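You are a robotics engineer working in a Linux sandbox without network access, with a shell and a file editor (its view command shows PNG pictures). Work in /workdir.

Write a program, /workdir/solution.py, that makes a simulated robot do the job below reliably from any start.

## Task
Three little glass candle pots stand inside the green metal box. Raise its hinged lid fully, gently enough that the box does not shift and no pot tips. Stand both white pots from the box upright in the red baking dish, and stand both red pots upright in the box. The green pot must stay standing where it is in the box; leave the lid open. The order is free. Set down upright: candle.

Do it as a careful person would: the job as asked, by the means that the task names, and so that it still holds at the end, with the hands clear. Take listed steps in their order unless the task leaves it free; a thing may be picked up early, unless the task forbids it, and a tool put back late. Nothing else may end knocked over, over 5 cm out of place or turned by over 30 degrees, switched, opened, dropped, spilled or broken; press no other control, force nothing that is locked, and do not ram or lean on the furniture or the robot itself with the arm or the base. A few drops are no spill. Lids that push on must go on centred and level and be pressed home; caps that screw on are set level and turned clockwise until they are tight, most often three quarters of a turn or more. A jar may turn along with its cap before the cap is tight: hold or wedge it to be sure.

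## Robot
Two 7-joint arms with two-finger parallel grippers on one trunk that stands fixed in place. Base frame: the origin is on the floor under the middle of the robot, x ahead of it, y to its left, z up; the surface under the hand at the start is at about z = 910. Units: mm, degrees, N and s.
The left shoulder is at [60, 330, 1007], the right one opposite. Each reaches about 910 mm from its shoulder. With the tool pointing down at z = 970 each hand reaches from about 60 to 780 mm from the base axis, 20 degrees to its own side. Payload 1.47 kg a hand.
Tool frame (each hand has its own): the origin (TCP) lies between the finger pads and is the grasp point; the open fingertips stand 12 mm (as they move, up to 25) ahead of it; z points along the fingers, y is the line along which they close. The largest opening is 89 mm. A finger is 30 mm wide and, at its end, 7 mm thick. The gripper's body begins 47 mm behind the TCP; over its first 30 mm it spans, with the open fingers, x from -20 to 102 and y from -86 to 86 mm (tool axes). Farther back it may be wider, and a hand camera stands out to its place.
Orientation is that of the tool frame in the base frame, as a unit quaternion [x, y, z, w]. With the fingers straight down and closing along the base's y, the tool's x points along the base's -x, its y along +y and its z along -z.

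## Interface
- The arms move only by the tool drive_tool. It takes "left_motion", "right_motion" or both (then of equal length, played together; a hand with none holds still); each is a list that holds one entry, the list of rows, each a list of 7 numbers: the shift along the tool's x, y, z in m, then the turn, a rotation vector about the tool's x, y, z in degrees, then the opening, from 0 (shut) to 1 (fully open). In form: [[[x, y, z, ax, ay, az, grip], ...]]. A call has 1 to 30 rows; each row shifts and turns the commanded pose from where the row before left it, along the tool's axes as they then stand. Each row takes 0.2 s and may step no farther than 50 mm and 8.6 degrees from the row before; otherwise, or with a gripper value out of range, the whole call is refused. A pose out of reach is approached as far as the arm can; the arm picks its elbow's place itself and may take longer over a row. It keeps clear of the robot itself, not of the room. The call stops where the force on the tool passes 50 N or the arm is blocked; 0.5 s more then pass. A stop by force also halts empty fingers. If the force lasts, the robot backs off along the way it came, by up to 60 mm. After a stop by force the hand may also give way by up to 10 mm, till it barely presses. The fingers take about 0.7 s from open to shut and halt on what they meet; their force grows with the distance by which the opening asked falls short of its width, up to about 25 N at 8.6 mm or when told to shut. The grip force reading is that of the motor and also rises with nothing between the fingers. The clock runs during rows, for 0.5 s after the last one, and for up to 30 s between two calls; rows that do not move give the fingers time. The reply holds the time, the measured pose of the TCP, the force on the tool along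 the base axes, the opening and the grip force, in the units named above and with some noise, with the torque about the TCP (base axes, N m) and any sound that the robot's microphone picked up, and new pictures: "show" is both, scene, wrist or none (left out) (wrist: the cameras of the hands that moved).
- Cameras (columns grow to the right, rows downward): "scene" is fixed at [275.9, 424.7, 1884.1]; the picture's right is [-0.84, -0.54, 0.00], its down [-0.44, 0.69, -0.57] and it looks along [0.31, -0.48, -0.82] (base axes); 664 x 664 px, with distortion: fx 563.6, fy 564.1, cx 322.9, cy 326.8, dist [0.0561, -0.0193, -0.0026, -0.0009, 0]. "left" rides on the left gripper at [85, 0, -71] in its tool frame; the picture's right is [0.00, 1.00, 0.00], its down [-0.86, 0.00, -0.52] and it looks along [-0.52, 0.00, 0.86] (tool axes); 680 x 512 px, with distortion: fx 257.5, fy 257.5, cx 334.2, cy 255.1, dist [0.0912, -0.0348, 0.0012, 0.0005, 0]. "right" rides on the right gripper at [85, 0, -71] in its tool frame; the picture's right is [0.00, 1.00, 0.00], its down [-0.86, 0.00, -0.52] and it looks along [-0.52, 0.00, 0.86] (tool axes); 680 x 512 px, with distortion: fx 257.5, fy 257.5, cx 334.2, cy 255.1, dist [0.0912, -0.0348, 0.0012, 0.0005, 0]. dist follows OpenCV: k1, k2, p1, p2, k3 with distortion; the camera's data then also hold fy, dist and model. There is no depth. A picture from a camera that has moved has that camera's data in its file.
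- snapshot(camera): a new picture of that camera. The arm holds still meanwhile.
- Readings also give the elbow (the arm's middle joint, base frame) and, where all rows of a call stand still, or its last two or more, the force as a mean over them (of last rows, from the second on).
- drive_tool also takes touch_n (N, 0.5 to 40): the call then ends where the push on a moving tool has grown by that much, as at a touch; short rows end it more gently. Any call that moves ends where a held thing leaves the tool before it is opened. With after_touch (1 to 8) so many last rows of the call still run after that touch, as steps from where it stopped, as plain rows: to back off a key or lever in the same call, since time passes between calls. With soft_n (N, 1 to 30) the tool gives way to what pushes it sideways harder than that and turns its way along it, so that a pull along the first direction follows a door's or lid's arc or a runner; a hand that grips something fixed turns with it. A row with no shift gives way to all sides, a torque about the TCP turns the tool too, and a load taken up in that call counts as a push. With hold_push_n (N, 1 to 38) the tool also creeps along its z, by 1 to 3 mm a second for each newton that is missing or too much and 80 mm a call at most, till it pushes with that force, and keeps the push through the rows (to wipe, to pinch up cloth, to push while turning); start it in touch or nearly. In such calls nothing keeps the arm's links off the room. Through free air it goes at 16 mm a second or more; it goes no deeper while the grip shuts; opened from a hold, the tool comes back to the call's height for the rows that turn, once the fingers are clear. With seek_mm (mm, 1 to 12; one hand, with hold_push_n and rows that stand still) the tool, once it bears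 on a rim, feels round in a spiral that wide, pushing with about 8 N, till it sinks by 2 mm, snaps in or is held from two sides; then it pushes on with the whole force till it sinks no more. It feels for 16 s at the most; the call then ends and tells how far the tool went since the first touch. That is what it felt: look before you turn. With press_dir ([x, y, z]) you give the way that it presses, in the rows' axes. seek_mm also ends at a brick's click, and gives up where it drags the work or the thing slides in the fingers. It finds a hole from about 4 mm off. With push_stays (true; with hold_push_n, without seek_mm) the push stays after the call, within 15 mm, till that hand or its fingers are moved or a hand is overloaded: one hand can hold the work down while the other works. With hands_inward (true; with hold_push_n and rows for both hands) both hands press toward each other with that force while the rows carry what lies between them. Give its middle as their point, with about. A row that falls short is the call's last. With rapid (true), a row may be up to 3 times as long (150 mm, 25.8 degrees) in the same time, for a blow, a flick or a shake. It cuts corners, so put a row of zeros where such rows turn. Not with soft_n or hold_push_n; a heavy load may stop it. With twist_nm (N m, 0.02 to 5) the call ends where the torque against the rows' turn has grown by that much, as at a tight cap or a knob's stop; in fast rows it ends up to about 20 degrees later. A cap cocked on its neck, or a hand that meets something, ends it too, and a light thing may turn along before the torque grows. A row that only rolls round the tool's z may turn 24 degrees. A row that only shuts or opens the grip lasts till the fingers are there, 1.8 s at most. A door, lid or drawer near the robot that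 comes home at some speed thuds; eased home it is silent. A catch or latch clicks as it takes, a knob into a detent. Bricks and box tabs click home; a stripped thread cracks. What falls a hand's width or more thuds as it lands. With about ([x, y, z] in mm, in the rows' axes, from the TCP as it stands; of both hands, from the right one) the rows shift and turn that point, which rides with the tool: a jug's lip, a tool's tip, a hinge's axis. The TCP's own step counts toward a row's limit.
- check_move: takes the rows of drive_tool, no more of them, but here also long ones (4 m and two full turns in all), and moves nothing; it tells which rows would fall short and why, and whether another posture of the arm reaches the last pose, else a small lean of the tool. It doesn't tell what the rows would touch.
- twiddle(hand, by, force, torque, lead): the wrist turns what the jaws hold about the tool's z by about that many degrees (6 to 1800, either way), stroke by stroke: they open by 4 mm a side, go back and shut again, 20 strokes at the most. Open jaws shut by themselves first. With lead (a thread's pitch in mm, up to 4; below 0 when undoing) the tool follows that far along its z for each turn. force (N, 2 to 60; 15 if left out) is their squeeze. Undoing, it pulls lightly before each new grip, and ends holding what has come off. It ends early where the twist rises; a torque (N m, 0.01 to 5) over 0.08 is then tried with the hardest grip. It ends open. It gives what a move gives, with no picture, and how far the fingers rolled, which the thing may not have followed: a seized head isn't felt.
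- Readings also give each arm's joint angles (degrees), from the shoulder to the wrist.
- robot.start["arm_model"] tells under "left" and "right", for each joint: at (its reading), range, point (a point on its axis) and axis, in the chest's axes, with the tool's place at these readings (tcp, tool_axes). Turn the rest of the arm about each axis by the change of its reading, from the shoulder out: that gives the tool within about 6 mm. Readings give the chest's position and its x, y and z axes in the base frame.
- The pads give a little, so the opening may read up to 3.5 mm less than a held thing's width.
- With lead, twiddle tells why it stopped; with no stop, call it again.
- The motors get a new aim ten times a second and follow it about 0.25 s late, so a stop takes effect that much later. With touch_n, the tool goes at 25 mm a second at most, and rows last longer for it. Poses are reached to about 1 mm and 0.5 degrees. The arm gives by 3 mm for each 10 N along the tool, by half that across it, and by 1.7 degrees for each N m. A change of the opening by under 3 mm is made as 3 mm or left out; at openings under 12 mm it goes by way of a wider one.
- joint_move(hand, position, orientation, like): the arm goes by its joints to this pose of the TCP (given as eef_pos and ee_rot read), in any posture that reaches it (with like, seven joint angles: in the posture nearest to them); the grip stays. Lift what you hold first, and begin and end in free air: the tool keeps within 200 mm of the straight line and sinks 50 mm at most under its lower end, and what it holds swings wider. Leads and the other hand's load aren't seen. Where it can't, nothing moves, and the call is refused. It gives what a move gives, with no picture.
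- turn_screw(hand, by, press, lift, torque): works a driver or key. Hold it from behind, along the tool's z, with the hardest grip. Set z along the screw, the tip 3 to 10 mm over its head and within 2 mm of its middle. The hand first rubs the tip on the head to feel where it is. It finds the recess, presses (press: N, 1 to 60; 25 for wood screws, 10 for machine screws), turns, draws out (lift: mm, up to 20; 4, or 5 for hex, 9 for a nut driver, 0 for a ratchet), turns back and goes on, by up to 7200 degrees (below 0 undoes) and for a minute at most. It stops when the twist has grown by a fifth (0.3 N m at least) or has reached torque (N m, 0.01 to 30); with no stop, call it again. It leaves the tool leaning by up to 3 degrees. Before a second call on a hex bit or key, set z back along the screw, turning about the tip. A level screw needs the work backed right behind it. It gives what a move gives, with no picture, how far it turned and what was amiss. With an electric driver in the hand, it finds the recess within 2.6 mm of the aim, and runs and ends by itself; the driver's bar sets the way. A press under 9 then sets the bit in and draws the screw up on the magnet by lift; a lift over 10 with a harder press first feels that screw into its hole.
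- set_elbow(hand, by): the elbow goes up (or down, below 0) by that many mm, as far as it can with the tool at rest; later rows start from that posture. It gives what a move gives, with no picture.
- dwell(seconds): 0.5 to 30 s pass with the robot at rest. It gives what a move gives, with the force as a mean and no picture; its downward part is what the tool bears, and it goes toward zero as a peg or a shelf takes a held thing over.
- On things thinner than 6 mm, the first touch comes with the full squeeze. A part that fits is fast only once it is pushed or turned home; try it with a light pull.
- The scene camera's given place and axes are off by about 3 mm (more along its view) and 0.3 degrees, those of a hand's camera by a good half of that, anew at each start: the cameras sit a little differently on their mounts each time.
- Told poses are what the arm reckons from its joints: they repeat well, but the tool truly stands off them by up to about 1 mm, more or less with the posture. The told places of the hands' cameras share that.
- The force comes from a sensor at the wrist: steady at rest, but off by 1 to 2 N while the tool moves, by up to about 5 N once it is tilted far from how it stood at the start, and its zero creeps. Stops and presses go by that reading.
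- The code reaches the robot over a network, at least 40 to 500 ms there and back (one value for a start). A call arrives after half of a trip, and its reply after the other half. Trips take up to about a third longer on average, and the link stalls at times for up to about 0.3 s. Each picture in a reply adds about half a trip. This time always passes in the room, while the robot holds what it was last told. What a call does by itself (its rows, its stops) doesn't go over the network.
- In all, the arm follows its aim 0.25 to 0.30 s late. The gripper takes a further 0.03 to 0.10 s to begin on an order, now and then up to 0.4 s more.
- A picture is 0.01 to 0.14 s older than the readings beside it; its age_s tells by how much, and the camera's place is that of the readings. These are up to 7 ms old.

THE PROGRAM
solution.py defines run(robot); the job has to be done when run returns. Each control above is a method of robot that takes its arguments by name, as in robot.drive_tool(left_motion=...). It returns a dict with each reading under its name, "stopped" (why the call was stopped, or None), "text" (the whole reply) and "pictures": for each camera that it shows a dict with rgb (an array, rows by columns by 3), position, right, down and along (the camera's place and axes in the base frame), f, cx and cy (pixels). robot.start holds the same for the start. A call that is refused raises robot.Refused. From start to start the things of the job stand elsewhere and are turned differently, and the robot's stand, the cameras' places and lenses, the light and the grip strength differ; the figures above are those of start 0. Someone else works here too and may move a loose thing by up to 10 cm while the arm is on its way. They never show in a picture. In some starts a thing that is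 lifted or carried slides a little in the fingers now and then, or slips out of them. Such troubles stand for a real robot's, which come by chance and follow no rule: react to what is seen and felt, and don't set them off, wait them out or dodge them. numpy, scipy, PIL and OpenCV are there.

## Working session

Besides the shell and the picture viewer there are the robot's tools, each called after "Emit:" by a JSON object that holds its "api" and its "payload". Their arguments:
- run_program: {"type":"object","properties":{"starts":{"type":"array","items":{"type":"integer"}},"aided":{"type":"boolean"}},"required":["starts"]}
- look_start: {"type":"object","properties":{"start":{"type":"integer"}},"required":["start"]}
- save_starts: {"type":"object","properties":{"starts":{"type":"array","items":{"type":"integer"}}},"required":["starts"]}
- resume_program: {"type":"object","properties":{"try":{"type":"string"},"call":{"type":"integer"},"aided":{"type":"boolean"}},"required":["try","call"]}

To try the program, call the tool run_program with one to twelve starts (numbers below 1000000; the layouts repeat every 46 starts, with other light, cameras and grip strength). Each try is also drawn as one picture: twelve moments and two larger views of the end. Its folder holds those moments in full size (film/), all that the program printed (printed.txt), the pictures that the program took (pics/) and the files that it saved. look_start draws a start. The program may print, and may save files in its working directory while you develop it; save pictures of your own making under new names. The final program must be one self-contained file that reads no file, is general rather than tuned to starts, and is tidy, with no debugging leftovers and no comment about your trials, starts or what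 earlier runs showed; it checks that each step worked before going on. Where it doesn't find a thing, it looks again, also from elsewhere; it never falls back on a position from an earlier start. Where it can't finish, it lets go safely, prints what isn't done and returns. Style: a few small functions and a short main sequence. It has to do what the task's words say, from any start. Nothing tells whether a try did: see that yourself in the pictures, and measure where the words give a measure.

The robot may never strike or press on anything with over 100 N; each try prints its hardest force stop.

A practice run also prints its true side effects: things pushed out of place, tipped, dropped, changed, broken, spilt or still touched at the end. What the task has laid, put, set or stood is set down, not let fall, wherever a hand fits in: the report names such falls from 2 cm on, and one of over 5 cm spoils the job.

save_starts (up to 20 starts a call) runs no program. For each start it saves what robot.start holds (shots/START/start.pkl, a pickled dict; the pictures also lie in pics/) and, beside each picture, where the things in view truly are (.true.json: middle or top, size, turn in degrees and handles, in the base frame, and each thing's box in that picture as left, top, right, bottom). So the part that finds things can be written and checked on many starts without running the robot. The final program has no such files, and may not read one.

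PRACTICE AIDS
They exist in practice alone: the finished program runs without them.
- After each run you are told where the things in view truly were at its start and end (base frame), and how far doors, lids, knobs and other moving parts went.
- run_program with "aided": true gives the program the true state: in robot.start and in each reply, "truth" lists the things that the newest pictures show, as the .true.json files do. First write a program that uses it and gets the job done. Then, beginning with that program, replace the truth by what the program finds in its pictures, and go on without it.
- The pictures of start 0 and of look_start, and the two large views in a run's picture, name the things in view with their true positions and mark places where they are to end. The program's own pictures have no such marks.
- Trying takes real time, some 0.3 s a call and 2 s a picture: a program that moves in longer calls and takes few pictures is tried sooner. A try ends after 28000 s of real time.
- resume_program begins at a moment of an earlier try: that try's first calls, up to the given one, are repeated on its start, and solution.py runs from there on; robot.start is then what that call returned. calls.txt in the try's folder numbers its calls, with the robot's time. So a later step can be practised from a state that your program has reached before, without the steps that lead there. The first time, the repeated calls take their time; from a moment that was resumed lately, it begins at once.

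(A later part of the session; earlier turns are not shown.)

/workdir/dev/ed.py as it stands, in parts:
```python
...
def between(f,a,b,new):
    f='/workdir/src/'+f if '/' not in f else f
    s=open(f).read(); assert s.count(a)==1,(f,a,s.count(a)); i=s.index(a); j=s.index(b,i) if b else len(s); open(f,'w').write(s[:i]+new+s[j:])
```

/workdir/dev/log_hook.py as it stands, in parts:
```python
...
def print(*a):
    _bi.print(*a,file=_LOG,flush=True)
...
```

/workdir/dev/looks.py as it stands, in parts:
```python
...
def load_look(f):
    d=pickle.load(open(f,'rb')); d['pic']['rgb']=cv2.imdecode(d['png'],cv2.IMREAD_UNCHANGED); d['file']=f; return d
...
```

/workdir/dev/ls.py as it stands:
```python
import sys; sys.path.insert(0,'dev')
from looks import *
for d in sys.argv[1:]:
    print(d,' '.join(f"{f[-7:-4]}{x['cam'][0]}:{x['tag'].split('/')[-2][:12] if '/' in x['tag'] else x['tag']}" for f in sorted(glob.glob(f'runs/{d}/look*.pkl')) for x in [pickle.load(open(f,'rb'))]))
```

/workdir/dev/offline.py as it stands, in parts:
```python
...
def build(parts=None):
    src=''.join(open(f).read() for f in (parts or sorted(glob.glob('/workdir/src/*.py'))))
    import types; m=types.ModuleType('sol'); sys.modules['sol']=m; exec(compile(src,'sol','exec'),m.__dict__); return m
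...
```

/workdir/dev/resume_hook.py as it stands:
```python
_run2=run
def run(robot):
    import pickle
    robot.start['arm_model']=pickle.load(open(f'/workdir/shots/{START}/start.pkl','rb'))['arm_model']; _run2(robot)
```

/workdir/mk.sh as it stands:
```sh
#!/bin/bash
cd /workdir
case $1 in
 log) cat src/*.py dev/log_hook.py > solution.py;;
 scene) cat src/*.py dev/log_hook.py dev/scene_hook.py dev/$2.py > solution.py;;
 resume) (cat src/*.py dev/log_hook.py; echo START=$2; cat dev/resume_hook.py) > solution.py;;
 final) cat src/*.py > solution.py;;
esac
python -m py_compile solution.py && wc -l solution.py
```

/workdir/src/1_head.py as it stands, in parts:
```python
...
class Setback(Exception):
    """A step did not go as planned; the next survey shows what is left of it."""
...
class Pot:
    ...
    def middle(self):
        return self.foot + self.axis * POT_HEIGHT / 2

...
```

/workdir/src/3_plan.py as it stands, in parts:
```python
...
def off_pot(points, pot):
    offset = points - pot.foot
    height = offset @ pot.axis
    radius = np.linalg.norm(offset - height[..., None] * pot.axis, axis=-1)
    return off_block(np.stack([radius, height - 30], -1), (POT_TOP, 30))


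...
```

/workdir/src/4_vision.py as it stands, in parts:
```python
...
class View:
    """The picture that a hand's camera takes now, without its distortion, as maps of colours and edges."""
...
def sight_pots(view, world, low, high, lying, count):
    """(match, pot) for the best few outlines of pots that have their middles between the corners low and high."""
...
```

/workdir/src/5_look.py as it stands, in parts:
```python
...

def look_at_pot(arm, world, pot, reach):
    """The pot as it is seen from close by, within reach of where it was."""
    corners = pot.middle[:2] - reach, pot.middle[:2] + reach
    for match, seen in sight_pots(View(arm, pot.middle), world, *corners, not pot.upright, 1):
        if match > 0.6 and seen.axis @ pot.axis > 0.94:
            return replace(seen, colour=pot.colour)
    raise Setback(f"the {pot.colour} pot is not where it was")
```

```bash
cd /workdir && cat dev/lm.py dev/t4.py dev/seen.sh dev/sum.py; tail -60 runs/036_start12/log.txt | cut -c1-220
```

```text
"""montage of looks: lm.py out cols scale file..."""
import sys; sys.path.insert(0,'dev')
from looks import *
out,cols,sc=sys.argv[1],int(sys.argv[2]),float(sys.argv[3]); ims=[]
for f in sys.argv[4:]:
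    d=load_look(f); im=cv2.resize(d['pic']['rgb'],(int(680*sc),int(512*sc)),interpolation=cv2.INTER_AREA).copy()
    cv2.putText(im,f.split('/')[-2][4:]+' '+f[-7:-4]+' '+d['tag'].split('/')[-2][:14] if '/' in d['tag'] else f,(3,12),0,0.4,(255,255,0),1); ims.append(im)
ims+= [ims[0]*0]*(-len(ims)%cols)
save(np.vstack([np.hstack(ims[i:i+cols]) for i in range(0,len(ims),cols)]),out)
import sys; sys.path.insert(0,'dev')
from offline import *
from dataclasses import replace
S=build(); np.set_printoptions(precision=0,suppress=True,linewidth=200)
for n in map(int,sys.argv[1:]):
    try: w=world_of(S,n)
    except IndexError: print(n,'no dish'); continue
    t0=time.time(); arms=arms_of(S,n); w.wall=max(w.wall,868,w.box[0]+220)
    o=f'{n} box {w.box} wall {w.wall} '
    for ww in (w,replace(w,pots=[])):
        c,p=S.plan_lid(arms,ww); o+=' | '+f'{p[0].name[0]} c{c:.1f} {p[2:]}'
    print(o,f'{time.time()-t0:.0f}s',flush=True)
#!/bin/bash
grep -h SEEN /workdir/runs/0$1*/log.txt | sed "s/array//;s/SEEN//;s/'//g;s/  */ /g;s/[][()]//g;s/, /,/g;s/white/w/;s/red/r/" | tr '\n' ';'
import sys,glob,re
for d in sorted(glob.glob(f'/workdir/runs/{int(sys.argv[1]):03d}_*'),key=lambda d:int(d.split('start')[-1])):
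    if len(sys.argv)>2 and d.split('start')[-1] not in sys.argv[2:]: continue
    print('==',d.split('/')[-1])
    for l in open(d+'/log.txt'):
        l=l.rstrip()
        if l.startswith('#'):
            if 'heard' in l or ('stopped' in l and 'set_down' not in l): print('   ',re.sub(r'q\[.*?\]|: the force on the tool.*?mu','',l)[:170])
        elif l.startswith('WORLD'): w=l
        elif l.startswith('STEP'): print(re.sub(r'np\.float64|array|\s(?=\s)','',l)[:150], re.search(r'box \[[^\]]*\]',w).group(0))
        elif l.startswith(('HELD','SEEN')): pass
        elif l.strip(): print(l[:130])
#156 716s survey l [ 437.4  379.4 1217.9] F[0.0, -0.1, -0.2] g87.8/0 q[  5 -48 -16 133  11  52 -31]    
#157 720s survey r [ 490.3 -119.7 1210.3] F[-0.2, 0.1, 0.9] g87.5/0 q[ -8 -16  32  98  -2  73  25]    
#159 723s survey r [ 439.6 -380.2 1220.3] F[-0.5, -0.2, 0.4] g87.5/0 q[  2 -47 -14 132  14  52 -33]    
#160 727s survey l [ 598.8  189.7 1208.6] F[0.0, -0.2, 0.2] g87.8/0 q[-1 -3 18 91 -8 65 19]    
#162 730s survey l [ 437.4  378.4 1218.5] F[0.0, 0.0, 0.1] g87.8/0 q[  4 -48 -15 133  12  51 -31]    
#163 734s survey r [ 600.3 -190.1 1209.2] F[-0.6, 0.3, 0.7] g87.5/0 q[-4 -2 21 90 -8 66 19]    
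#165 737s survey r [ 439.9 -379.6 1219.3] F[-0.6, -0.1, 0.7] g87.5/0 q[  2 -47 -13 132  14  52 -34]    
WORLD box [601.9 -46.8   0.4] lid 105.0 dish [ 551.  -314.5    0.4] wall 922.0 [('red', [445.0, 203.5, 910.0], ''), ('white', [595.5, -316.8, 915.0], ''), ('green', [601.4, -38.8, 914.0], ''), ('red', [803.5, 125.3, 910.
STEP carry left white[ 592. -144.  934.] (70, 13.25, 0.0) [ 91. -14.] ('counter', 10, 250) 12s
#166 772s carry/travel l [ 592.5 -103.7 1037.4] F[0.2, -0.2, 0.0] g61.6/0 q[ 15  46  44  51 -20  81 138]    
#167 773s carry/close_on l [ 592.5 -103.3 1037.6] F[0.1, 0.0, -0.3] g61.6/0 q[ 14  46  44  51 -20  81 138]    
SEEN [(0.88, 'white', array([-1.9,  1.4]), 1.0)]
#169 775s carry/close_on l [ 589.5 -100.9 1037.9] F[0.2, -0.2, -0.2] g61.6/0 q[ 14  44  44  54 -20  80 138]    
#170 777s carry/close_on l [ 589.5 -101.3  993.9] F[0.3, -0.1, 0.0] g61.6/0 q[ 10  45  46  63 -22  73 139]    
SEEN [(0.61, 'white', array([ 0., -1.]), 1.0)]
#172 779s carry/close_on l [ 590.1 -102.   993.3] F[0.2, -0.1, -0.1] g61.6/0 q[ 10  45  46  62 -22  73 139]    
#173 782s carry/close_on l [ 589.9 -102.4  947.3] F[0.1, -0.1, -0.1] g61.6/0 q[  8  46  45  69 -22  66 139]    
SEEN [(0.52, 'white', array([0., 1.]), 1.0)]
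#175 785s carry/rise/back_out l [ 589.9 -102.4 1037.3] F[0.2, 0.0, 0.0] g61.6/0 q[ 13  46  46  52 -22  81 139]    
the white pot is not where it was
#176 791s go_home l [ 441.1  380.1 1219.1] F[0.2, 0.0, -0.1] g87.8/0 q[  1 -46 -13 133  15  52 -35]    
#179 795s survey l [ 370.7  190.2 1209.4] F[0.0, 0.1, -0.1] g87.8/0 q[-10 -42  22 116  11  82  10]    
#181 797s survey l [ 441.1  380.5 1219.1] F[0.1, 0.2, 0.0] g87.8/0 q[  0 -46 -13 132  16  52 -35]    
#182 800s survey r [ 369.7 -189.1 1210.1] F[0.1, 0.2, 0.4] g87.5/0 q[-10 -42  22 116  11  83  11]    
#184 803s survey r [ 439.6 -379.8 1219.3] F[-0.6, 0.1, 0.3] g87.5/0 q[  2 -47 -13 132  14  52 -33]    
#185 807s survey l [ 491.   120.1 1209.8] F[0.3, 0.0, -0.1] g87.8/0 q[-11 -16  34  98   0  73  24]    
#187 809s survey l [ 441.5  380.5 1219.7] F[0.1, 0.0, -0.4] g87.8/0 q[  0 -46 -12 132  16  52 -35]    
#188 813s survey r [ 490.2 -119.9 1210.4] F[0.1, -0.4, 0.4] g87.5/0 q[ -9 -16  33  99  -1  73  25]    
#190 816s survey r [ 440.  -379.4 1219.6] F[-0.7, 0.0, 0.6] g87.5/0 q[  1 -46 -13 132  15  53 -34]    
#191 820s survey l [ 600.8  190.5 1209.4] F[0.1, 0.0, -0.4] g87.8/0 q[-7 -3 24 90 -7 65 18]    
#193 823s survey l [ 441.2  379.9 1219.3] F[0.2, 0.0, -0.1] g87.8/0 q[ -2 -46 -11 132  18  53 -36]    
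#194 828s survey r [ 600.  -190.2 1209.6] F[-0.4, 0.1, 0.6] g87.5/0 q[-6 -3 22 90 -8 66 18]    
#196 830s survey r [ 439.5 -379.3 1219.2] F[-0.5, -0.1, 0.1] g87.5/0 q[ -1 -46 -12 132  16  53 -35]    
WORLD box [602.  -46.9   0.4] lid 105.0 dish [ 551.  -314.5    0.5] wall 922.0 [('red', [444.5, 204.0, 910.0], ''), ('white', [595.5, -316.8, 915.0], ''), ('green', [601.4, -38.3, 914.0], ''), ('red', [801.2, 125.9, 910.
STEP carry left white[ 593. -145.  934.] (70, 13.25, 0.0) [ 91. -14.] ('counter', 10, 250) 11s
#197 866s carry/travel l [ 592.4 -103.8 1037. ] F[0.3, 0.2, -0.2] g62.3/0 q[ 12  49  52  50 -27  83 140]    
#198 867s carry/close_on l [ 592.6 -103.4 1037.9] F[0.1, 0.1, -0.1] g62.3/0 q[ 12  49  52  50 -27  83 140]    
SEEN [(0.88, 'white', array([-2.9,  2.4]), 1.0)]
#200 868s carry/close_on l [ 589.3 -100.7 1037.3] F[0.3, 0.0, -0.1] g62.3/0 q[ 11  47  52  53 -26  82 141]    
#201 871s carry/close_on l [ 589.9 -100.   993.2] F[0.0, 0.0, -0.1] g62.3/0 q[  7  47  52  63 -26  74 141]    
SEEN [(0.59, 'white', array([ 0. , -3.1]), 1.0)]
#203 873s carry/rise/back_out l [ 589.4 -100.  1037.4] F[0.2, -0.1, 0.0] g62.3/0 q[ 11  47  50  53 -25  82 140]    
the white pot is not where it was
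#204 879s go_home l [ 439.2  380.8 1219. ] F[0.3, 0.1, 0.0] g88.9/0 q[ -6 -46  -9 132  21  54 -39]    
#205 881s go_home/take_post l [ 440.2  380.2 1219.5] F[0.2, 0.0, -0.3] g88.9/0 q[ 14 -50 -20 133   2  51 -24]    
#206 882s go_home/take_post l [ 440.1  380.  1220.8] F[0.1, 0.0, -0.2] g88.9/0 q[ 14 -50 -20 132   2  51 -24]    
#209 886s survey l [ 369.7  190.2 1210.6] F[0.1, 0.1, 0.0] g88.9/0 q[  4 -39  15 116   3  81  18]    
#211 888s survey l [ 440.2  380.4 1220. ] F[0.1, -0.2, -0.1] g88.9/0 q[ 14 -49 -20 133   3  51 -25]    
#212 891s survey r [ 369.5 -189.5 1209.9] F[-0.3, 0.1, 0.4] g87.5/0 q[-10 -43  23 116  12  83  10]    
#214 894s survey r [ 439.9 -379.8 1219.6] F[-0.7, 0.1, 0.4] g87.5/0 q[  0 -46 -12 132  16  53 -35]    
#215 897s survey l [ 489.3  119.7 1211. ] F[0.1, -0.1, -0.2] g88.9/0 q[  6 -15  21  99  -6  73  28]    
#217 900s survey l [ 439.2  380.1 1220.2] F[0.1, 0.0, 0.0] g88.9/0 q[ 14 -50 -20 133   3  51 -25]    
#218 904s survey r [ 490. -120. 1210.] F[-0.2, 0.1, 0.3] g87.5/0 q[-12 -17  35  99   0  73  24]    
#220 906s survey r [ 439.5 -379.6 1219.9] F[-0.4, -0.5, 0.5] g87.5/0 q[  0 -46 -12 132  16  53 -35]    
#221 911s survey l [ 599.   188.8 1210.4] F[0.3, -0.1, -0.2] g88.9/0 q[10 -3  8 90 -8 66 19]    
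#223 913s survey l [ 439.3  379.4 1220.5] F[0.2, 0.0, -0.1] g88.9/0 q[ 13 -49 -20 133   3  51 -25]    
#224 918s survey r [ 600.3 -190.5 1209.7] F[-0.3, 0.1, 0.7] g87.5/0 q[-8 -3 24 90 -7 66 18]    
#226 920s survey r [ 439.2 -379.3 1219.3] F[-0.4, -0.2, 0.8] g87.5/0 q[ -2 -46 -11 132  18  53 -36]    
LOOP
END
```

```bash
cd /workdir && python dev/ls.py 036_start12 | grep -v survey | head -40; (OMP_NUM_THREADS=1 nohup python dev/t4.py $(seq 0 39) > /tmp/t4.txt 2>&1 &)
```

```text
(no output)
```

```bash
cd /workdir && cat dev/ls.py; python dev/ls.py 036_start12 | head -c 3000; ls runs/036_start12 | head
```

```text
import sys; sys.path.insert(0,'dev')
from looks import *
for d in sys.argv[1:]:
    print(d,' '.join(f"{f[-7:-4]}{x['cam'][0]}:{x['tag'].split('/')[-2][:12] if '/' in x['tag'] else x['tag']}" for f in sorted(glob.glob(f'runs/{d}/look*.pkl')) for x in [pickle.load(open(f,'rb'))]))
036_start12 001l:survey 002r:survey 003l:survey 004r:survey 005l:survey 006r:survey 007l:survey 008r:survey 009r:look_at_pot 010r:look_at_pot 011r:look_at_pot 012r:look_at_plac 013r:look_at_plac 014l:survey 015r:survey 016l:survey 017r:survey 018l:survey 019r:survey 020l:survey 021r:survey 022r:look_at_pot 023r:look_at_pot 024r:look_at_pot 025r:look_at_plac 026r:look_at_plac 027l:survey 028r:survey 029l:survey 030r:survey 031l:survey 032r:survey 033l:survey 034r:survey 035l:look_at_pot 036l:look_at_pot 037l:look_at_pot 038l:survey 039r:survey 040l:survey 041r:survey 042l:survey 043r:survey 044l:survey 045r:survey 046r:look_at_pot 047r:look_at_pot 048l:survey 049r:survey 050l:survey 051r:survey 052l:survey 053r:survey 054l:survey 055r:survey 056l:look_at_pot 057l:look_at_pot 058l:look_at_pot 059l:survey 060r:survey 061l:survey 062r:survey 063l:survey 064r:survey 065l:survey 066r:survey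 067l:look_at_pot 068l:look_at_pot 069l:survey 070r:survey 071l:survey 072r:survey 073l:survey 074r:survey 075l:survey 076r:survey
calls.txt
film
film.png
log.txt
look001.pkl
look002.pkl
look003.pkl
look004.pkl
look005.pkl
look006.pkl
```

```bash
cd /workdir && R=runs/036_start12; python dev/lm.py /tmp/m.png 3 0.6 $R/look035.pkl $R/look036.pkl $R/look037.pkl $R/look046.pkl $R/look047.pkl $R/look009.pkl
```

```text
(no output)
```

View /tmp/m.png

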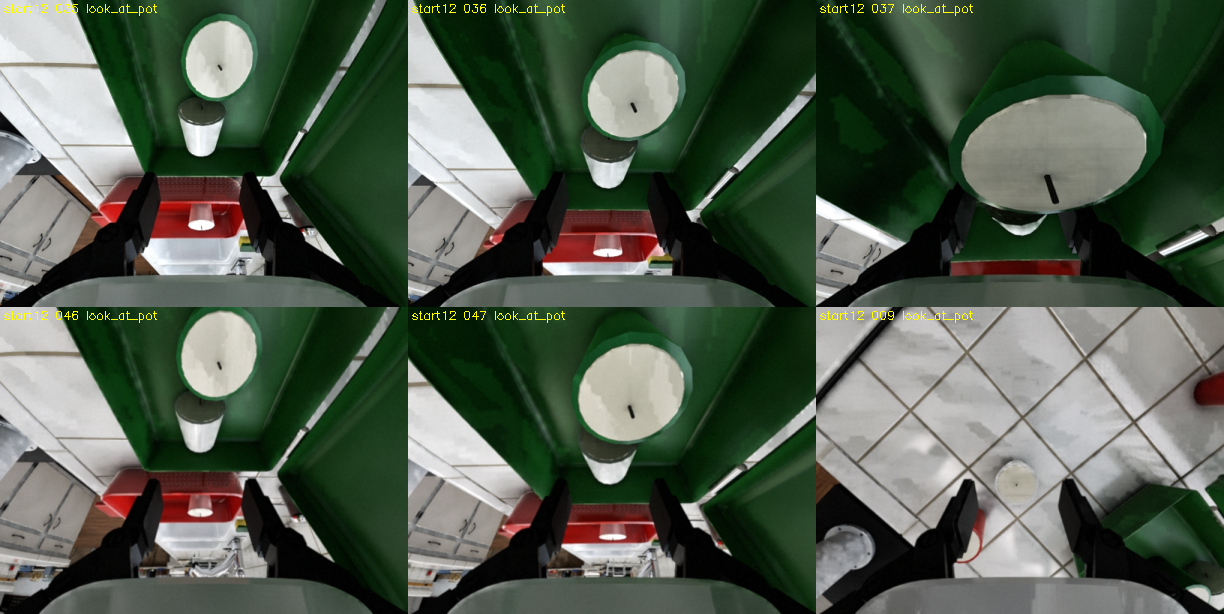

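```bash
cd /workdir && cat dev/ed.py && python - <<'E'
import sys; sys.path.insert(0,'dev')
from ed import *
between('5_look.py','def look_at_pot(','    raise Setback(f"the {pot.colour} pot is not where it was")','''def look_at_pot(arm, world, pot, reach):
    """The pot as it is seen from close by, within reach of where it was, or as it was if another pot hides it."""
    view, corners = View(arm, pot.middle), (pot.middle[:2] - reach, pot.middle[:2] + reach)
    if any(off_pot(np.linspace(view.eye, pot.middle), other).min() < 8 for other in world.pots):
        return pot
    for match, seen in sight_pots(view, world, *corners, not pot.upright, 1):
        if match > 0.6 and seen.axis @ pot.axis > 0.94:
            return replace(seen, colour=pot.colour)
''')
E
tail -14 src/5_look.py
python - <<'E'
import sys; sys.path.insert(0,'dev')
from offline import *
from looks import *
S=build()
g=S.Pot('green',np.array([601.4,-38.8,914.]))
mid=np.array([591,-115,936.])
for n in (35,36,37,46,47,56,57,58):
    d=load_look(f'runs/036_start12/look{n:03d}.pkl'); e=np.array(d['pic']['position'])
    print(n,e,S.off_pot(np.linspace(e,mid),g).min())
E
```

```text
def sub(f,a,b):
    f='/workdir/src/'+f if '/' not in f else f
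    s=open(f).read(); assert s.count(a)==1,(f,a,s.count(a)); open(f,'w').write(s.replace(a,b))
def between(f,a,b,new):
    f='/workdir/src/'+f if '/' not in f else f
    s=open(f).read(); assert s.count(a)==1,(f,a,s.count(a)); i=s.index(a); j=s.index(b,i) if b else len(s); open(f,'w').write(s[:i]+new+s[j:])
        raise Setback(f"the {place} is not where it was")
    setattr(world, place, after)
    return shift


def look_at_pot(arm, world, pot, reach):
    """The pot as it is seen from close by, within reach of where it was, or as it was if another pot hides it."""
    view, corners = View(arm, pot.middle), (pot.middle[:2] - reach, pot.middle[:2] + reach)
    if any(off_pot(np.linspace(view.eye, pot.middle), other).min() < 8 for other in world.pots):
        return pot
    for match, seen in sight_pots(view, world, *corners, not pot.upright, 1):
        if match > 0.6 and seen.axis @ pot.axis > 0.94:
            return replace(seen, colour=pot.colour)
    raise Setback(f"the {pot.colour} pot is not where it was")
35 [ 587.3   -5.6 1085.4] 20.224021976884863
36 [ 587.5   -1.7 1042.4] 9.021923782210532
37 [594.1  -5.2 994.5] -5.765306122449033
46 [ 591.     1.8 1070.9] 15.013363993458594
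47 [5.9400e+02 7.0000e-01 1.0268e+03] 2.9062139065627943
56 [ 590.3   -3.4 1085.5] 19.441883487682155
57 [ 586.9   -1.7 1042.4] 9.094570466345534
58 [587.1  -2.9 995.6] -5.159183673469329
```

```bash
cd /workdir && python - <<'E'
import sys; sys.path.insert(0,'dev')
from ed import *
between('5_look.py','def look_at_pot(','    raise Setback(f"the {pot.colour} pot is not where it was")','''def look_at_pot(arm, world, pot, reach):
    """The pot as it is seen from close by, within reach of where it was, or as it was if another pot hides it."""
    view, corners = View(arm, pot.middle), (pot.middle[:2] - reach, pot.middle[:2] + reach)
    for match, seen in sight_pots(view, world, *corners, not pot.upright, 1):
        if match > 0.6 and seen.axis @ pot.axis > 0.94:
            return replace(seen, colour=pot.colour)
    if any(off_pot(np.linspace(view.eye, pot.middle), other).min() < 12 for other in world.pots):
        return pot
''')
E
grep -n "STEP\|^#.*look_at\|the white" runs/036_start12/log.txt | cut -c1-150 | head; head -3 runs/036_start12/calls.txt; sed -n 1,5p runs/036_start12/log.txt | cut -c1-150; ./mk.sh resume 12; cat /tmp/t4.txt
```

```text
18:STEP carry right white[542. 214. 910.] (22, 19.0, 0.0) [48. 22.] dish 14s
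51:STEP carry right white[ 636. -125.  934.] (109, 27, -90) [-7. 25.] ('box', -10, -70, 90) 14s
84:STEP carry left white[ 592. -145.  934.] (70, 13.25, 0.0) [ 91. -14.] ('counter', 10, 250) 15s
95:the white pot is not where it was
110:STEP carry right white[ 593. -144.  934.] (62, 14.25, 0.0) [ 91. -22.] ('counter', 10, 250) 16s
118:the white pot is not where it was
133:STEP carry left white[ 592. -144.  934.] (70, 13.25, 0.0) [ 91. -14.] ('counter', 10, 250) 12s
144:the white pot is not where it was
159:STEP carry left white[ 593. -145.  934.] (70, 13.25, 0.0) [ 91. -14.] ('counter', 10, 250) 11s
167:the white pot is not where it was
1 3.1 s joint_move
2 4.3 s drive_tool
3 7.4 s joint_move
#1 291s take_post l [ 440.1  380.3 1219.8] F[0.4, -0.1, -0.5] g88.9/0 q[ 14 -50 -21 133   2  51 -24]    
#2 292s take_post l [ 440.1  380.2 1220.1] F[0.1, -0.2, -0.3] g88.9/0 q[ 14 -49 -20 132   2  51 -24]    
#3 293s take_post r [ 439.9 -380.  1220.4] F[-0.9, -0.1, 0.2] g88.9/0 q[ 14 -50 -21 133   2  51 -25]    
#4 294s take_post r [ 439.9 -380.  1219.5] F[-1.0, -0.1, 0.6] g88.9/0 q[ 14 -50 -21 133   3  51 -25]    
#7 298s survey l [ 369.8  190.1 1208.8] F[0.2, -0.1, -0.2] g88.9/0 q[  5 -40  15 116   3  81  18]    
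1296 solution.py
0 box [632.   0.   0.] wall 868  | l c10.0 ((30,), (-58, -55, 52), (-6, 25, 52, 100)) | l c10.0 ((30,), (-58, -55, 52), (-6, 25, 52, 100)) 2s
1 box [ 650. -123.    0.] wall 870.0  | l c17.2 ((30,), (-58, -88, 52), (-6, 43, 40, 100)) | l c17.2 ((30,), (-58, -88, 52), (-6, 43, 40, 100)) 2s
2 box [604.   0.   0.] wall 894.0  | r c11.0 ((30,), (-58, -55, 52), (-6, 25, 52, 100)) | r c11.0 ((30,), (-58, -55, 52), (-6, 25, 52, 100)) 2s
3 box [550. -14.   0.] wall 868  | r c19.4 ((48,), (-58, -55, 52), (-6, 43, 52, 100)) | l c13.7 ((30,), (-58, -55, 52), (-6, 43, 52, 100)) 2s
4 box [700.   0.   0.] wall 920.0  | l c13.7 ((30,), (-58, -55, 58), (-6, 25, 40, 100)) | l c13.7 ((30,), (-58, -55, 58), (-6, 25, 40, 100)) 2s
5 box [ 550. -133.    0.] wall 928.0  | l cinf ((30,), (-58, -88, 44), (-6, 43, 52, 100)) | l cinf ((30,), (-58, -88, 44), (-6, 43, 52, 100)) 2s
6 box [613. -50.   0.] wall 868  | r c10.5 ((30,), (-58, -55, 52), (-6, 25, 52, 100)) | r c10.5 ((30,), (-58, -55, 52), (-6, 25, 52, 100)) 2s
7 box [585.  50.   0.] wall 870.0  | l c19.0 ((48,), (-58, -55, 52), (-6, 25, 52, 100)) | l c12.0 ((30,), (-58, -55, 52), (-6, 25, 52, 100)) 2s
8 box [585. -50.   0.] wall 868.0  | r c11.5 ((30,), (-58, -55, 52), (-6, 25, 52, 100)) | r c11.5 ((30,), (-58, -55, 52), (-6, 25, 52, 100)) 1s
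9 box [600. -62.   0.] wall 922.0  | l c11.9 ((30,), (-58, -55, 52), (-6, 25, 52, 100)) | l c11.9 ((30,), (-58, -55, 52), (-6, 25, 52, 100)) 1s
10 box [546.   0.   0.] wall 966.0  | r c13.1 ((30,), (-58, -55, 52), (-6, 43, 52, 100)) | r c13.1 ((30,), (-58, -55, 52), (-6, 43, 52, 100)) 1s
11 box [650.  53.   0.] wall 976.0  | r c9.7 ((30,), (-58, -55, 52), (-6, 25, 52, 100)) | r c9.7 ((30,), (-58, -55, 52), (-6, 25, 52, 100)) 1s
12 box [600. -46.   0.] wall 918.0  | l c11.9 ((30,), (-58, -55, 52), (-6, 25, 52, 100)) | l c11.9 ((30,), (-58, -55, 52), (-6, 25, 52, 100)) 1s
13 box [600.  18.   0.] wall 972.0  | l c11.2 ((30,), (-58, -55, 52), (-6, 25, 52, 100)) | l c11.2 ((30,), (-58, -55, 52), (-6, 25, 52, 100)) 1s
14 box [748.  50.   0.] wall 968.0  | r c15.3 ((36,), (-58, -55, 52), (-6, 25, 34, 100)) | r c15.3 ((36,), (-58, -55, 52), (-6, 25, 34, 100)) 1s
15 box [600.  80.   0.] wall 964.0  | l c11.2 ((30,), (-58, -55, 52), (-6, 25, 52, 100)) | l c11.2 ((30,), (-58, -55, 52), (-6, 25, 52, 100)) 2s
16 box [650. 167.   0.] wall 968.0  | r c11.2 ((30,), (-58, -55, 52), (-6, 34, 52, 100)) | r c11.2 ((30,), (-58, -55, 52), (-6, 34, 52, 100)) 1s
17 box [655.   0.   0.] wall 875.0  | l cinf ((25,), (-58, -55, 52), (-6, 25, 40, 100)) | l c13.5 ((30,), (-58, -55, 52), (-6, 25, 40, 100)) 1s
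18 box [550. 178.   0.] wall 868  | r c12.3 ((30,), (-58, -55, 52), (-6, 43, 52, 100)) | r c12.3 ((30,), (-58, -55, 52), (-6, 43, 52, 100)) 1s
19 box [550.  51.   0.] wall 868  | r c12.9 ((30,), (-58, -55, 52), (-6, 25, 52, 100)) | r c12.9 ((30,), (-58, -55, 52), (-6, 25, 52, 100)) 1s
20 box [702.  50.   0.] wall 922.0  | l c22.8 ((48,), (-58, -55, 52), (-6, 25, 40, 100)) | l c22.8 ((48,), (-58, -55, 52), (-6, 25, 40, 100)) 1s
21 box [509.   0.   0.] wall 912.0  | l c18.8 ((42,), (-58, -88, 58), (-6, 43, 52, 100)) | l c18.8 ((42,), (-58, -88, 58), (-6, 43, 52, 100)) 1s
22 box [600. -72.   0.] wall 964.0  | l c13.9 ((30,), (-58, -88, 58), (-6, 25, 52, 100)) | l c13.9 ((30,), (-58, -88, 58), (-6, 25, 52, 100)) 1s
23 box [535.   0.   0.] wall 868  | l c13.8 ((30,), (-58, -55, 52), (-6, 43, 52, 100)) | l c13.8 ((30,), (-58, -55, 52), (-6, 43, 52, 100)) 1s
```

```bash
cd /workdir && sed -n 78,86p runs/036_start12/log.txt | cut -c1-120; sleep 20; tail -16 /tmp/t4.txt
```

```text
#100 544s survey r [ 441.3 -379.8 1221.4] F[-0.7, -0.3, 0.6] g86.4/0 q[  5 -47 -15 132  11  52 -31]    
#101 548s survey l [ 598.9  188.4 1209.3] F[-0.1, 0.0, -0.2] g88.9/0 q[ 6 -3 12 90 -8 65 19]    
#103 551s survey l [ 439.8  379.2 1219.5] F[0.2, 0.0, -0.2] g88.9/0 q[  9 -48 -18 133   8  51 -29]    
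#104 556s survey r [ 600.7 -189.6 1210.5] F[-0.5, -0.2, 1.0] g86.4/0 q[-1 -2 18 89 -8 66 19]    
#106 559s survey r [ 440.6 -379.5 1221.6] F[-0.5, 0.0, 0.6] g86.4/0 q[  4 -47 -15 132  12  52 -32]    
WORLD box [602.  -46.9   0.4] lid 105.0 dish [ 551.  -314.5    0.5] wall 922.0 [('red', [444.5, 204.0, 910.0], ''), ('wh
STEP carry left white[ 592. -145.  934.] (70, 13.25, 0.0) [ 91. -14.] ('counter', 10, 250) 15s
#107 594s carry/travel l [ 588.8 -105.5 1036.8] F[0.1, -0.1, 0.0] g63.7/0 q[ 18  44  37  52 -15  80 136]    
#108 595s carry/close_on l [ 588.8 -105.2 1037.2] F[0.2, 0.0, -0.1] g63.7/0 q[ 17  44  37  52 -15  80 136]    
24 box [566.   0.   0.] wall 868  | r c22.6 ((48,), (-58, -55, 52), (-6, 43, 52, 100)) | l c12.7 ((30,), (-58, -55, 52), (-6, 43, 52, 100)) 1s
25 box [650. -74.   0.] wall 892.0  | r c20.7 ((48,), (-58, -55, 52), (-6, 25, 46, 100)) | l c12.4 ((30,), (-58, -88, 52), (-6, 34, 52, 100)) 1s
26 box [600.  35.   0.] wall 868  | r c11.2 ((30,), (-58, -55, 52), (-6, 25, 52, 100)) | r c11.2 ((30,), (-58, -55, 52), (-6, 25, 52, 100)) 1s
27 box [550. 152.   0.] wall 868  | r c11.8 ((30,), (-58, -55, 52), (-6, 25, 52, 100)) | r c11.8 ((30,), (-58, -55, 52), (-6, 25, 52, 100)) 1s
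28 box [600.   8.   0.] wall 868  | r c11.2 ((30,), (-58, -55, 52), (-6, 25, 52, 100)) | r c11.2 ((30,), (-58, -55, 52), (-6, 25, 52, 100)) 1s
29 box [550. -18.   0.] wall 868  | l c16.8 ((30,), (-58, -88, 58), (-6, 43, 52, 100)) | l c16.8 ((30,), (-58, -88, 58), (-6, 43, 52, 100)) 1s
30 box [550. -32.   0.] wall 868  | l c13.3 ((30,), (-58, -55, 52), (-6, 25, 52, 100)) | l c13.3 ((30,), (-58, -55, 52), (-6, 25, 52, 100)) 1s
31 box [600. -47.   0.] wall 920.0  | r c18.2 ((48,), (-58, -55, 52), (-6, 25, 52, 100)) | l c11.9 ((30,), (-58, -55, 52), (-6, 25, 52, 100)) 1s
32 box [600. -30.   0.] wall 902.0  | l c11.7 ((30,), (-58, -55, 52), (-6, 25, 52, 100)) | l c11.7 ((30,), (-58, -55, 52), (-6, 25, 52, 100)) 1s
33 box [600.  20.   0.] wall 868  | l c11.7 ((30,), (-58, -55, 52), (-6, 25, 52, 100)) | r c11.2 ((30,), (-58, -55, 52), (-6, 25, 52, 100)) 1s
34 box [559.   0.   0.] wall 906.0  | l c17.0 ((30,), (-58, -88, 58), (-6, 43, 52, 100)) | l c17.0 ((30,), (-58, -88, 58), (-6, 43, 52, 100)) 1s
35 box [650. -74.   0.] wall 966.0  | l c13.9 ((30,), (-58, -88, 52), (-6, 34, 52, 100)) | l c13.9 ((30,), (-58, -88, 52), (-6, 34, 52, 100)) 1s
36 box [633. -50.   0.] wall 868  | r c10.0 ((30,), (-58, -55, 52), (-6, 25, 52, 100)) | r c10.0 ((30,), (-58, -55, 52), (-6, 25, 52, 100)) 1s
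37 box [600. 160.   0.] wall 868  | r c15.7 ((48,), (-58, -88, 52), (-6, 43, 52, 100)) | r c14.1 ((48,), (-58, -55, 52), (-6, 43, 52, 100)) 1s
38 box [600.  72.   0.] wall 964.0  | r c11.4 ((30,), (-58, -55, 52), (-6, 25, 52, 100)) | l c11.0 ((30,), (-58, -55, 52), (-6, 25, 52, 100)) 1s
39 box [626. -50.   0.] wall 914.0  | l c11.0 ((30,), (-58, -55, 52), (-6, 25, 52, 100)) | l c11.0 ((30,), (-58, -55, 52), (-6, 25, 52, 100)) 1s
```

Emit:
{"api": "resume_program", "payload": {"try": "036_start12", "call": 238, "aided": true}}

```text
start 12: the program ran to its end; ended at 959 s after 161 calls; force stops 0; side effects: none; picture: runs/037_start12/film.png
truly, at the start (base frame, mm): cash box lid middle [598.0, -46.0, 986.0], turned to -0.0 degrees (shut 0.0, open 105.0); dish top [550.0, -316.0, 915.0], turned 0.0 degrees; votive candle middle [801.0, 125.0, 937.0], turned -127.0 degrees; votive candle middle [439.0, 384.0, 937.0], turned -104.0 degrees; cash box middle [600.0, -46.0, 936.0], turned -90.0 degrees
truly, at the end (base frame, mm): cash box lid middle [732.0, -46.0, 1044.0], turned to 105.0 degrees (shut 0.0, open 105.0); votive candle middle [504.0, -318.0, 942.0], turned -142.0 degrees; dish top [550.0, -316.0, 915.0], turned 0.0 degrees; votive candle middle [591.0, -317.0, 942.0], turned 11.0 degrees; votive candle middle [602.0, 27.0, 941.0], turned -151.0 degrees; cash box top [602.0, -46.0, 914.0], turned -90.0 degrees; votive candle middle [607.0, -119.0, 941.0], turned -92.0 degrees; votive candle middle [601.0, -38.0, 941.0], turned 5.0 degrees; baking dish middle [550.0, -316.0, 939.0], turned 0.0 degrees; kettle lid middle [707.0, 665.0, 1061.0], turned -160.0 degrees
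truly, parts that move: cash box lid turns from 0 (shut) to 105 (open) degrees: -0 at the start, -0 to 105 on the way, 105 at the end; blind vane two turns from 0 (shut) to 70 (open) degrees: 0 at the start, 0 to 0 on the way, 0 at the end; blind vane three turns from 0 (shut) to 70 (open) degrees: 0 at the start, 0 to 0 on the way, 0 at the end; blind vane seven turns from 0 (shut) to 70 (open) degrees: 0 at the start, 0 to 0 on the way, 0 at the end; blind vane eight turns from 0 (shut) to 70 (open) degrees: 0 at the start, 0 to 0 on the way, 0 at the end
{'Done.': 1}
```

```bash
cd /workdir && python dev/sum.py 37; dev/seen.sh 37; grep -n "set_down" runs/037_start12/log.txt | cut -c1-190 | head -8
```

```text
== 037_start12
STEP carry right white[ 596. -317. 915.] (14, 19.0, 0.0) [ 1. 14.] dish 5s box [602.2 -46.7   0.4]
STEP carry left white[ 593. -144. 934.] (70, 13.25, 0.0) [ 91. -14.] ('counter', 10, 250) 17s box [602.1 -46.8   0.4]
STEP carry right white[611. 205. 910.] (22, 5, 0.0) [44. 22.] dish 9s box [602.6 -47.    0.5]
STEP carry left red[804. 124. 910.] (40, 5, 0.0) [-55. 40.] box 5s box [602.7 -46.5   0.4]
STEP carry right red[444. 206. 910.] (6, 19.0, 0.0) [54. 6.] box 4s box [602.8 -46.6   0.4]
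Done.
END
 0.96,w,-1.1,-3.1,1.0; 0.94,w,0.8,1.3,1.0; 0.92,w, 0.,-1.,1.0; 0.86,w,-3.4,-0.1,1.0; 0.6,w,-0.4,-0.9,1.0; 0.47,w, 0.,-2.,1.0; 0.87,w,-0.4,-1.4,1.0; 0.73,w, 1.9,-1.4,1.0; 0.77,w,0.5,3. ,1.0; 0.96,r,-3.2,-0.4,1.0; 0.95,r,0.7,0.4,1.0; 0.94,r, 0. ,-0.5,1.0; 0.93,r, 1.9,-4.1,1.0; 0.92,r,-0.7,-0.9,1.0; 0.85,r,0.,1.,1.0;30:#36 651s carry/set_down/travel r [ 595.6 -314.1 1039.8] F[-0.3, 0.0, -0.6] g49.3/26 q[ 10   0  -8 109   0  57   0]    
31:#37 653s carry/set_down r [ 595.5 -314.1 1040.2] F[-0.4, 0.2, -0.8] g49.3/26 q[ 10   0  -8 109   0  57   0]    
32:#39 656s carry/set_down r [ 593.4 -316.2  995.9] F[-0.1, 0.2, -0.2] g49.3/26 q[ 10   1  -8 115   0  50   0]    
33:#41 660s carry/set_down r [ 592.8 -317.2  960.5] F[-0.1, 0.1, -0.2] g49.3/26 q[ 10   3  -8 119   1  44  -1]    
34:#42 662s carry/set_down r [ 592.3 -316.7  949.8] F[0.1, 0.4, 1.0] g49.3/26 q[ 10   4  -8 120   1  42  -1] stopped in row 8 (right hand): the force on the tool changed by as muc   
35:#43 665s carry/set_down r [ 592.5 -316.8  949.5] F[-0.4, 0.0, 0.7] g64.1/0 q[ 10   4  -8 120   1  42  -1]    
36:#44 668s carry/set_down/rise/back_out r [ 592.9 -316.5 1040.3] F[-0.2, 0.0, 0.8] g64.1/0 q[ 10   0  -8 109   0  57   0]    
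63:#77 767s carry/set_down/travel l [ 551.5   -2.5 1089.1] F[0.0, -0.3, -1.2] g49.0/27 q[ 10  26  42  70 -30  89  84]    
```

View /workdir/runs/037_start12/film.png

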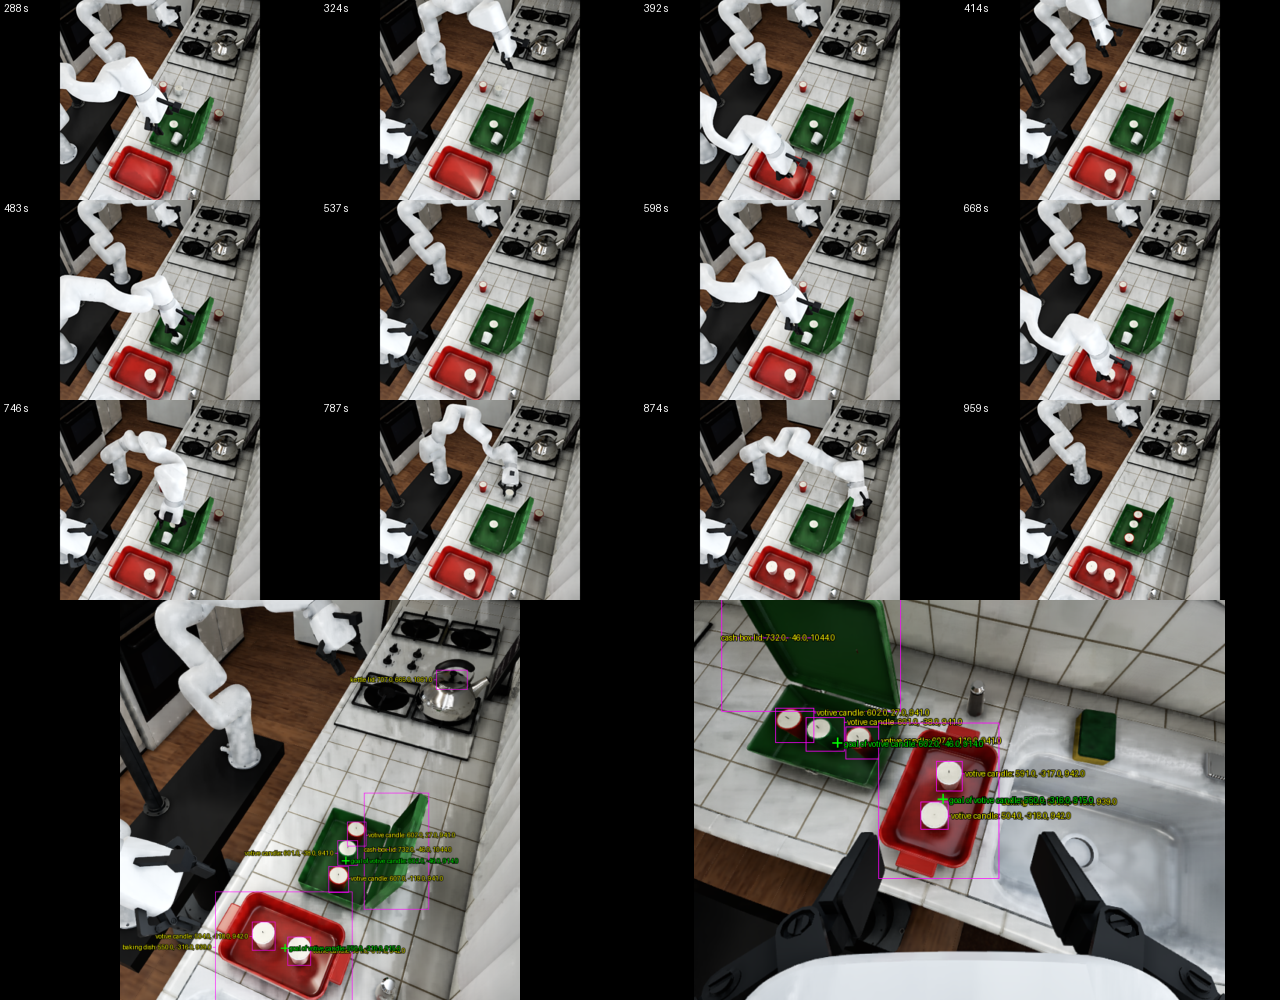

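Emit:
{"api": "resume_program", "payload": {"try": "032_start9", "call": 120, "aided": true}}

```text
start 9: the program ran to its end; ended at 702 s after 159 calls; force stops 0; side effects: none; picture: runs/038_start9/film.png
truly, at the start (base frame, mm): cash box lid middle [598.0, -62.0, 986.0], turned to -0.0 degrees (shut 0.0, open 105.0); dish top [550.0, -332.0, 915.0], turned 0.0 degrees; votive candle middle [711.0, 230.0, 937.0], turned 81.0 degrees; votive candle middle [476.0, 280.0, 937.0], turned -173.0 degrees; cash box middle [600.0, -62.0, 936.0], turned -90.0 degrees; baking dish middle [550.0, -332.0, 939.0], turned 0.0 degrees
truly, at the end (base frame, mm): cash box lid middle [731.0, -62.0, 1044.0], turned to 105.0 degrees (shut 0.0, open 105.0); votive candle middle [593.0, -332.0, 942.0], turned -113.0 degrees; dish top [550.0, -332.0, 915.0], turned 0.0 degrees; votive candle middle [480.0, -331.0, 942.0], turned -59.0 degrees; votive candle middle [604.0, 10.0, 941.0], turned 30.0 degrees; cash box top [601.0, -63.0, 914.0], turned -89.0 degrees; votive candle middle [607.0, -136.0, 941.0], turned 117.0 degrees; votive candle middle [601.0, -63.0, 941.0], turned 1.0 degrees; baking dish middle [550.0, -332.0, 939.0], turned 0.0 degrees; kettle lid middle [707.0, 665.0, 1061.0], turned -160.0 degrees; pepper shaker middle [790.0, -332.0, 948.0], turned 0.0 degrees
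truly, parts that move: cash box lid turns from 0 (shut) to 105 (open) degrees: -0 at the start, -0 to 105 on the way, 105 at the end; pull-out bread board slides from 0 (shut) to 300 (open) mm: 0 at the start, 0 to 0 on the way, 0 at the end; utensil drawer slides from 0 (shut) to 390 (open) mm: 0 at the start, 0 to 0 on the way, 0 at the end; blind vane seven turns from 0 (shut) to 70 (open) degrees: 0 at the start, 0 to 0 on the way, 0 at the end; blind vane six turns from 0 (shut) to 70 (open) degrees: 0 at the start, 0 to 0 on the way, 0 at the end; blind vane eight turns from 0 (shut) to 70 (open) degrees: 0 at the start, 0 to 0 on the way, 0 at the end; blind vane five turns from 0 (shut) to 70 (open) degrees: 0 at the start, 0 to 0 on the way, 0 at the end; blind vane nine turns from 0 (shut) to 70 (open) degrees: 0 at the start, 0 to 0 on the way, 0 at the end
{'Done.': 1}
```

Emit:
{"api": "resume_program", "payload": {"try": "032_start10", "call": 109, "aided": true}}

```text
start 10: the program ran to its end; ended at 1112 s after 304 calls; force stops 0; side effects: votive tipped; votive was dropped, not set down; votive candle was let fall 6 cm into its place; votive candle was let fall 4 cm into its place; picture: runs/039_start10/film.png
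truly, at the start (base frame, mm): cash box lid middle [544.0, 0.0, 986.0], turned to -0.0 degrees (shut 0.0, open 105.0); dish top [530.0, -285.0, 915.0], turned -176.0 degrees; votive candle middle [460.0, 339.0, 937.0], turned 148.0 degrees; votive candle middle [625.0, 378.0, 937.0], turned 106.0 degrees; cash box middle [546.0, 0.0, 936.0], turned -90.0 degrees; baking dish middle [530.0, -285.0, 939.0], turned -176.0 degrees
truly, at the end (base frame, mm): cash box lid middle [677.0, -1.0, 1044.0], turned to 105.0 degrees (shut 0.0, open 105.0); votive candle middle [601.0, -325.0, 937.0], turned 47.0 degrees; dish top [530.0, -285.0, 915.0], turned -176.0 degrees; votive candle middle [485.0, -289.0, 942.0], turned -57.0 degrees; votive candle middle [502.0, 272.0, 937.0], turned 140.0 degrees; cash box top [547.0, 0.0, 914.0], turned -90.0 degrees; votive candle middle [625.0, 378.0, 937.0], turned 106.0 degrees; votive candle middle [547.0, 0.0, 941.0], turned 0.0 degrees; baking dish middle [530.0, -285.0, 939.0], turned -176.0 degrees; pepper shaker middle [736.0, -270.0, 948.0], turned 0.0 degrees
truly, parts that move: cash box lid turns from 0 (shut) to 105 (open) degrees: -0 at the start, -0 to 105 on the way, 105 at the end; pull-out bread board slides from 0 (shut) to 300 (open) mm: 0 at the start, 0 to 0 on the way, 0 at the end; utensil drawer slides from 0 (shut) to 390 (open) mm: 0 at the start, 0 to 0 on the way, 0 at the end
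{"the right hand's move ended early: stopped in row 2 (right hand): the force on the tool ch": 2, "the right hand's move ended early: stopped in row 3 (right hand): the force on the tool ch": 6, 'LOOP': 1}
```

Emit:
{"api": "resume_program", "payload": {"try": "032_start8", "call": 115, "aided": true}}

```text
start 8: the program ran to its end; ended at 967 s after 209 calls; force stops 0; side effects: votive tipped; picture: runs/040_start8/film.png
truly, at the start (base frame, mm): cash box lid middle [583.0, -50.0, 986.0], turned to -0.0 degrees (shut 0.0, open 105.0); dish top [573.0, -390.0, 915.0], turned 173.0 degrees; votive candle middle [693.0, 286.0, 937.0], turned -141.0 degrees; votive candle middle [690.0, 183.0, 937.0], turned 25.0 degrees
truly, at the end (base frame, mm): cash box lid middle [716.0, -50.0, 1044.0], turned to 105.0 degrees (shut 0.0, open 105.0); votive candle middle [530.0, -384.0, 942.0], turned -5.0 degrees; dish top [573.0, -390.0, 915.0], turned 173.0 degrees; votive candle middle [586.0, 18.0, 936.0], turned -171.0 degrees; votive candle middle [693.0, 286.0, 937.0], turned -141.0 degrees; cash box top [586.0, -50.0, 914.0], turned -90.0 degrees; votive candle middle [690.0, 183.0, 937.0], turned 25.0 degrees; votive candle middle [586.0, -50.0, 941.0], turned 0.0 degrees; baking dish middle [573.0, -390.0, 939.0], turned 173.0 degrees; kettle lid middle [757.0, 615.0, 1061.0], turned -160.0 degrees; pepper shaker middle [775.0, -320.0, 948.0], turned 0.0 degrees
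truly, parts that move: cash box lid turns from 0 (shut) to 105 (open) degrees: -0 at the start, -0 to 105 on the way, 105 at the end; pull-out bread board slides from 0 (shut) to 300 (open) mm: 0 at the start, 0 to 0 on the way, 0 at the end; utensil drawer slides from 0 (shut) to 390 (open) mm: 0 at the start, 0 to 0 on the way, 0 at the end; blind vane four turns from 0 (shut) to 70 (open) degrees: 0 at the start, 0 to 0 on the way, 0 at the end
{'the white pot is not where it was': 4, 'LOOP': 1}
```

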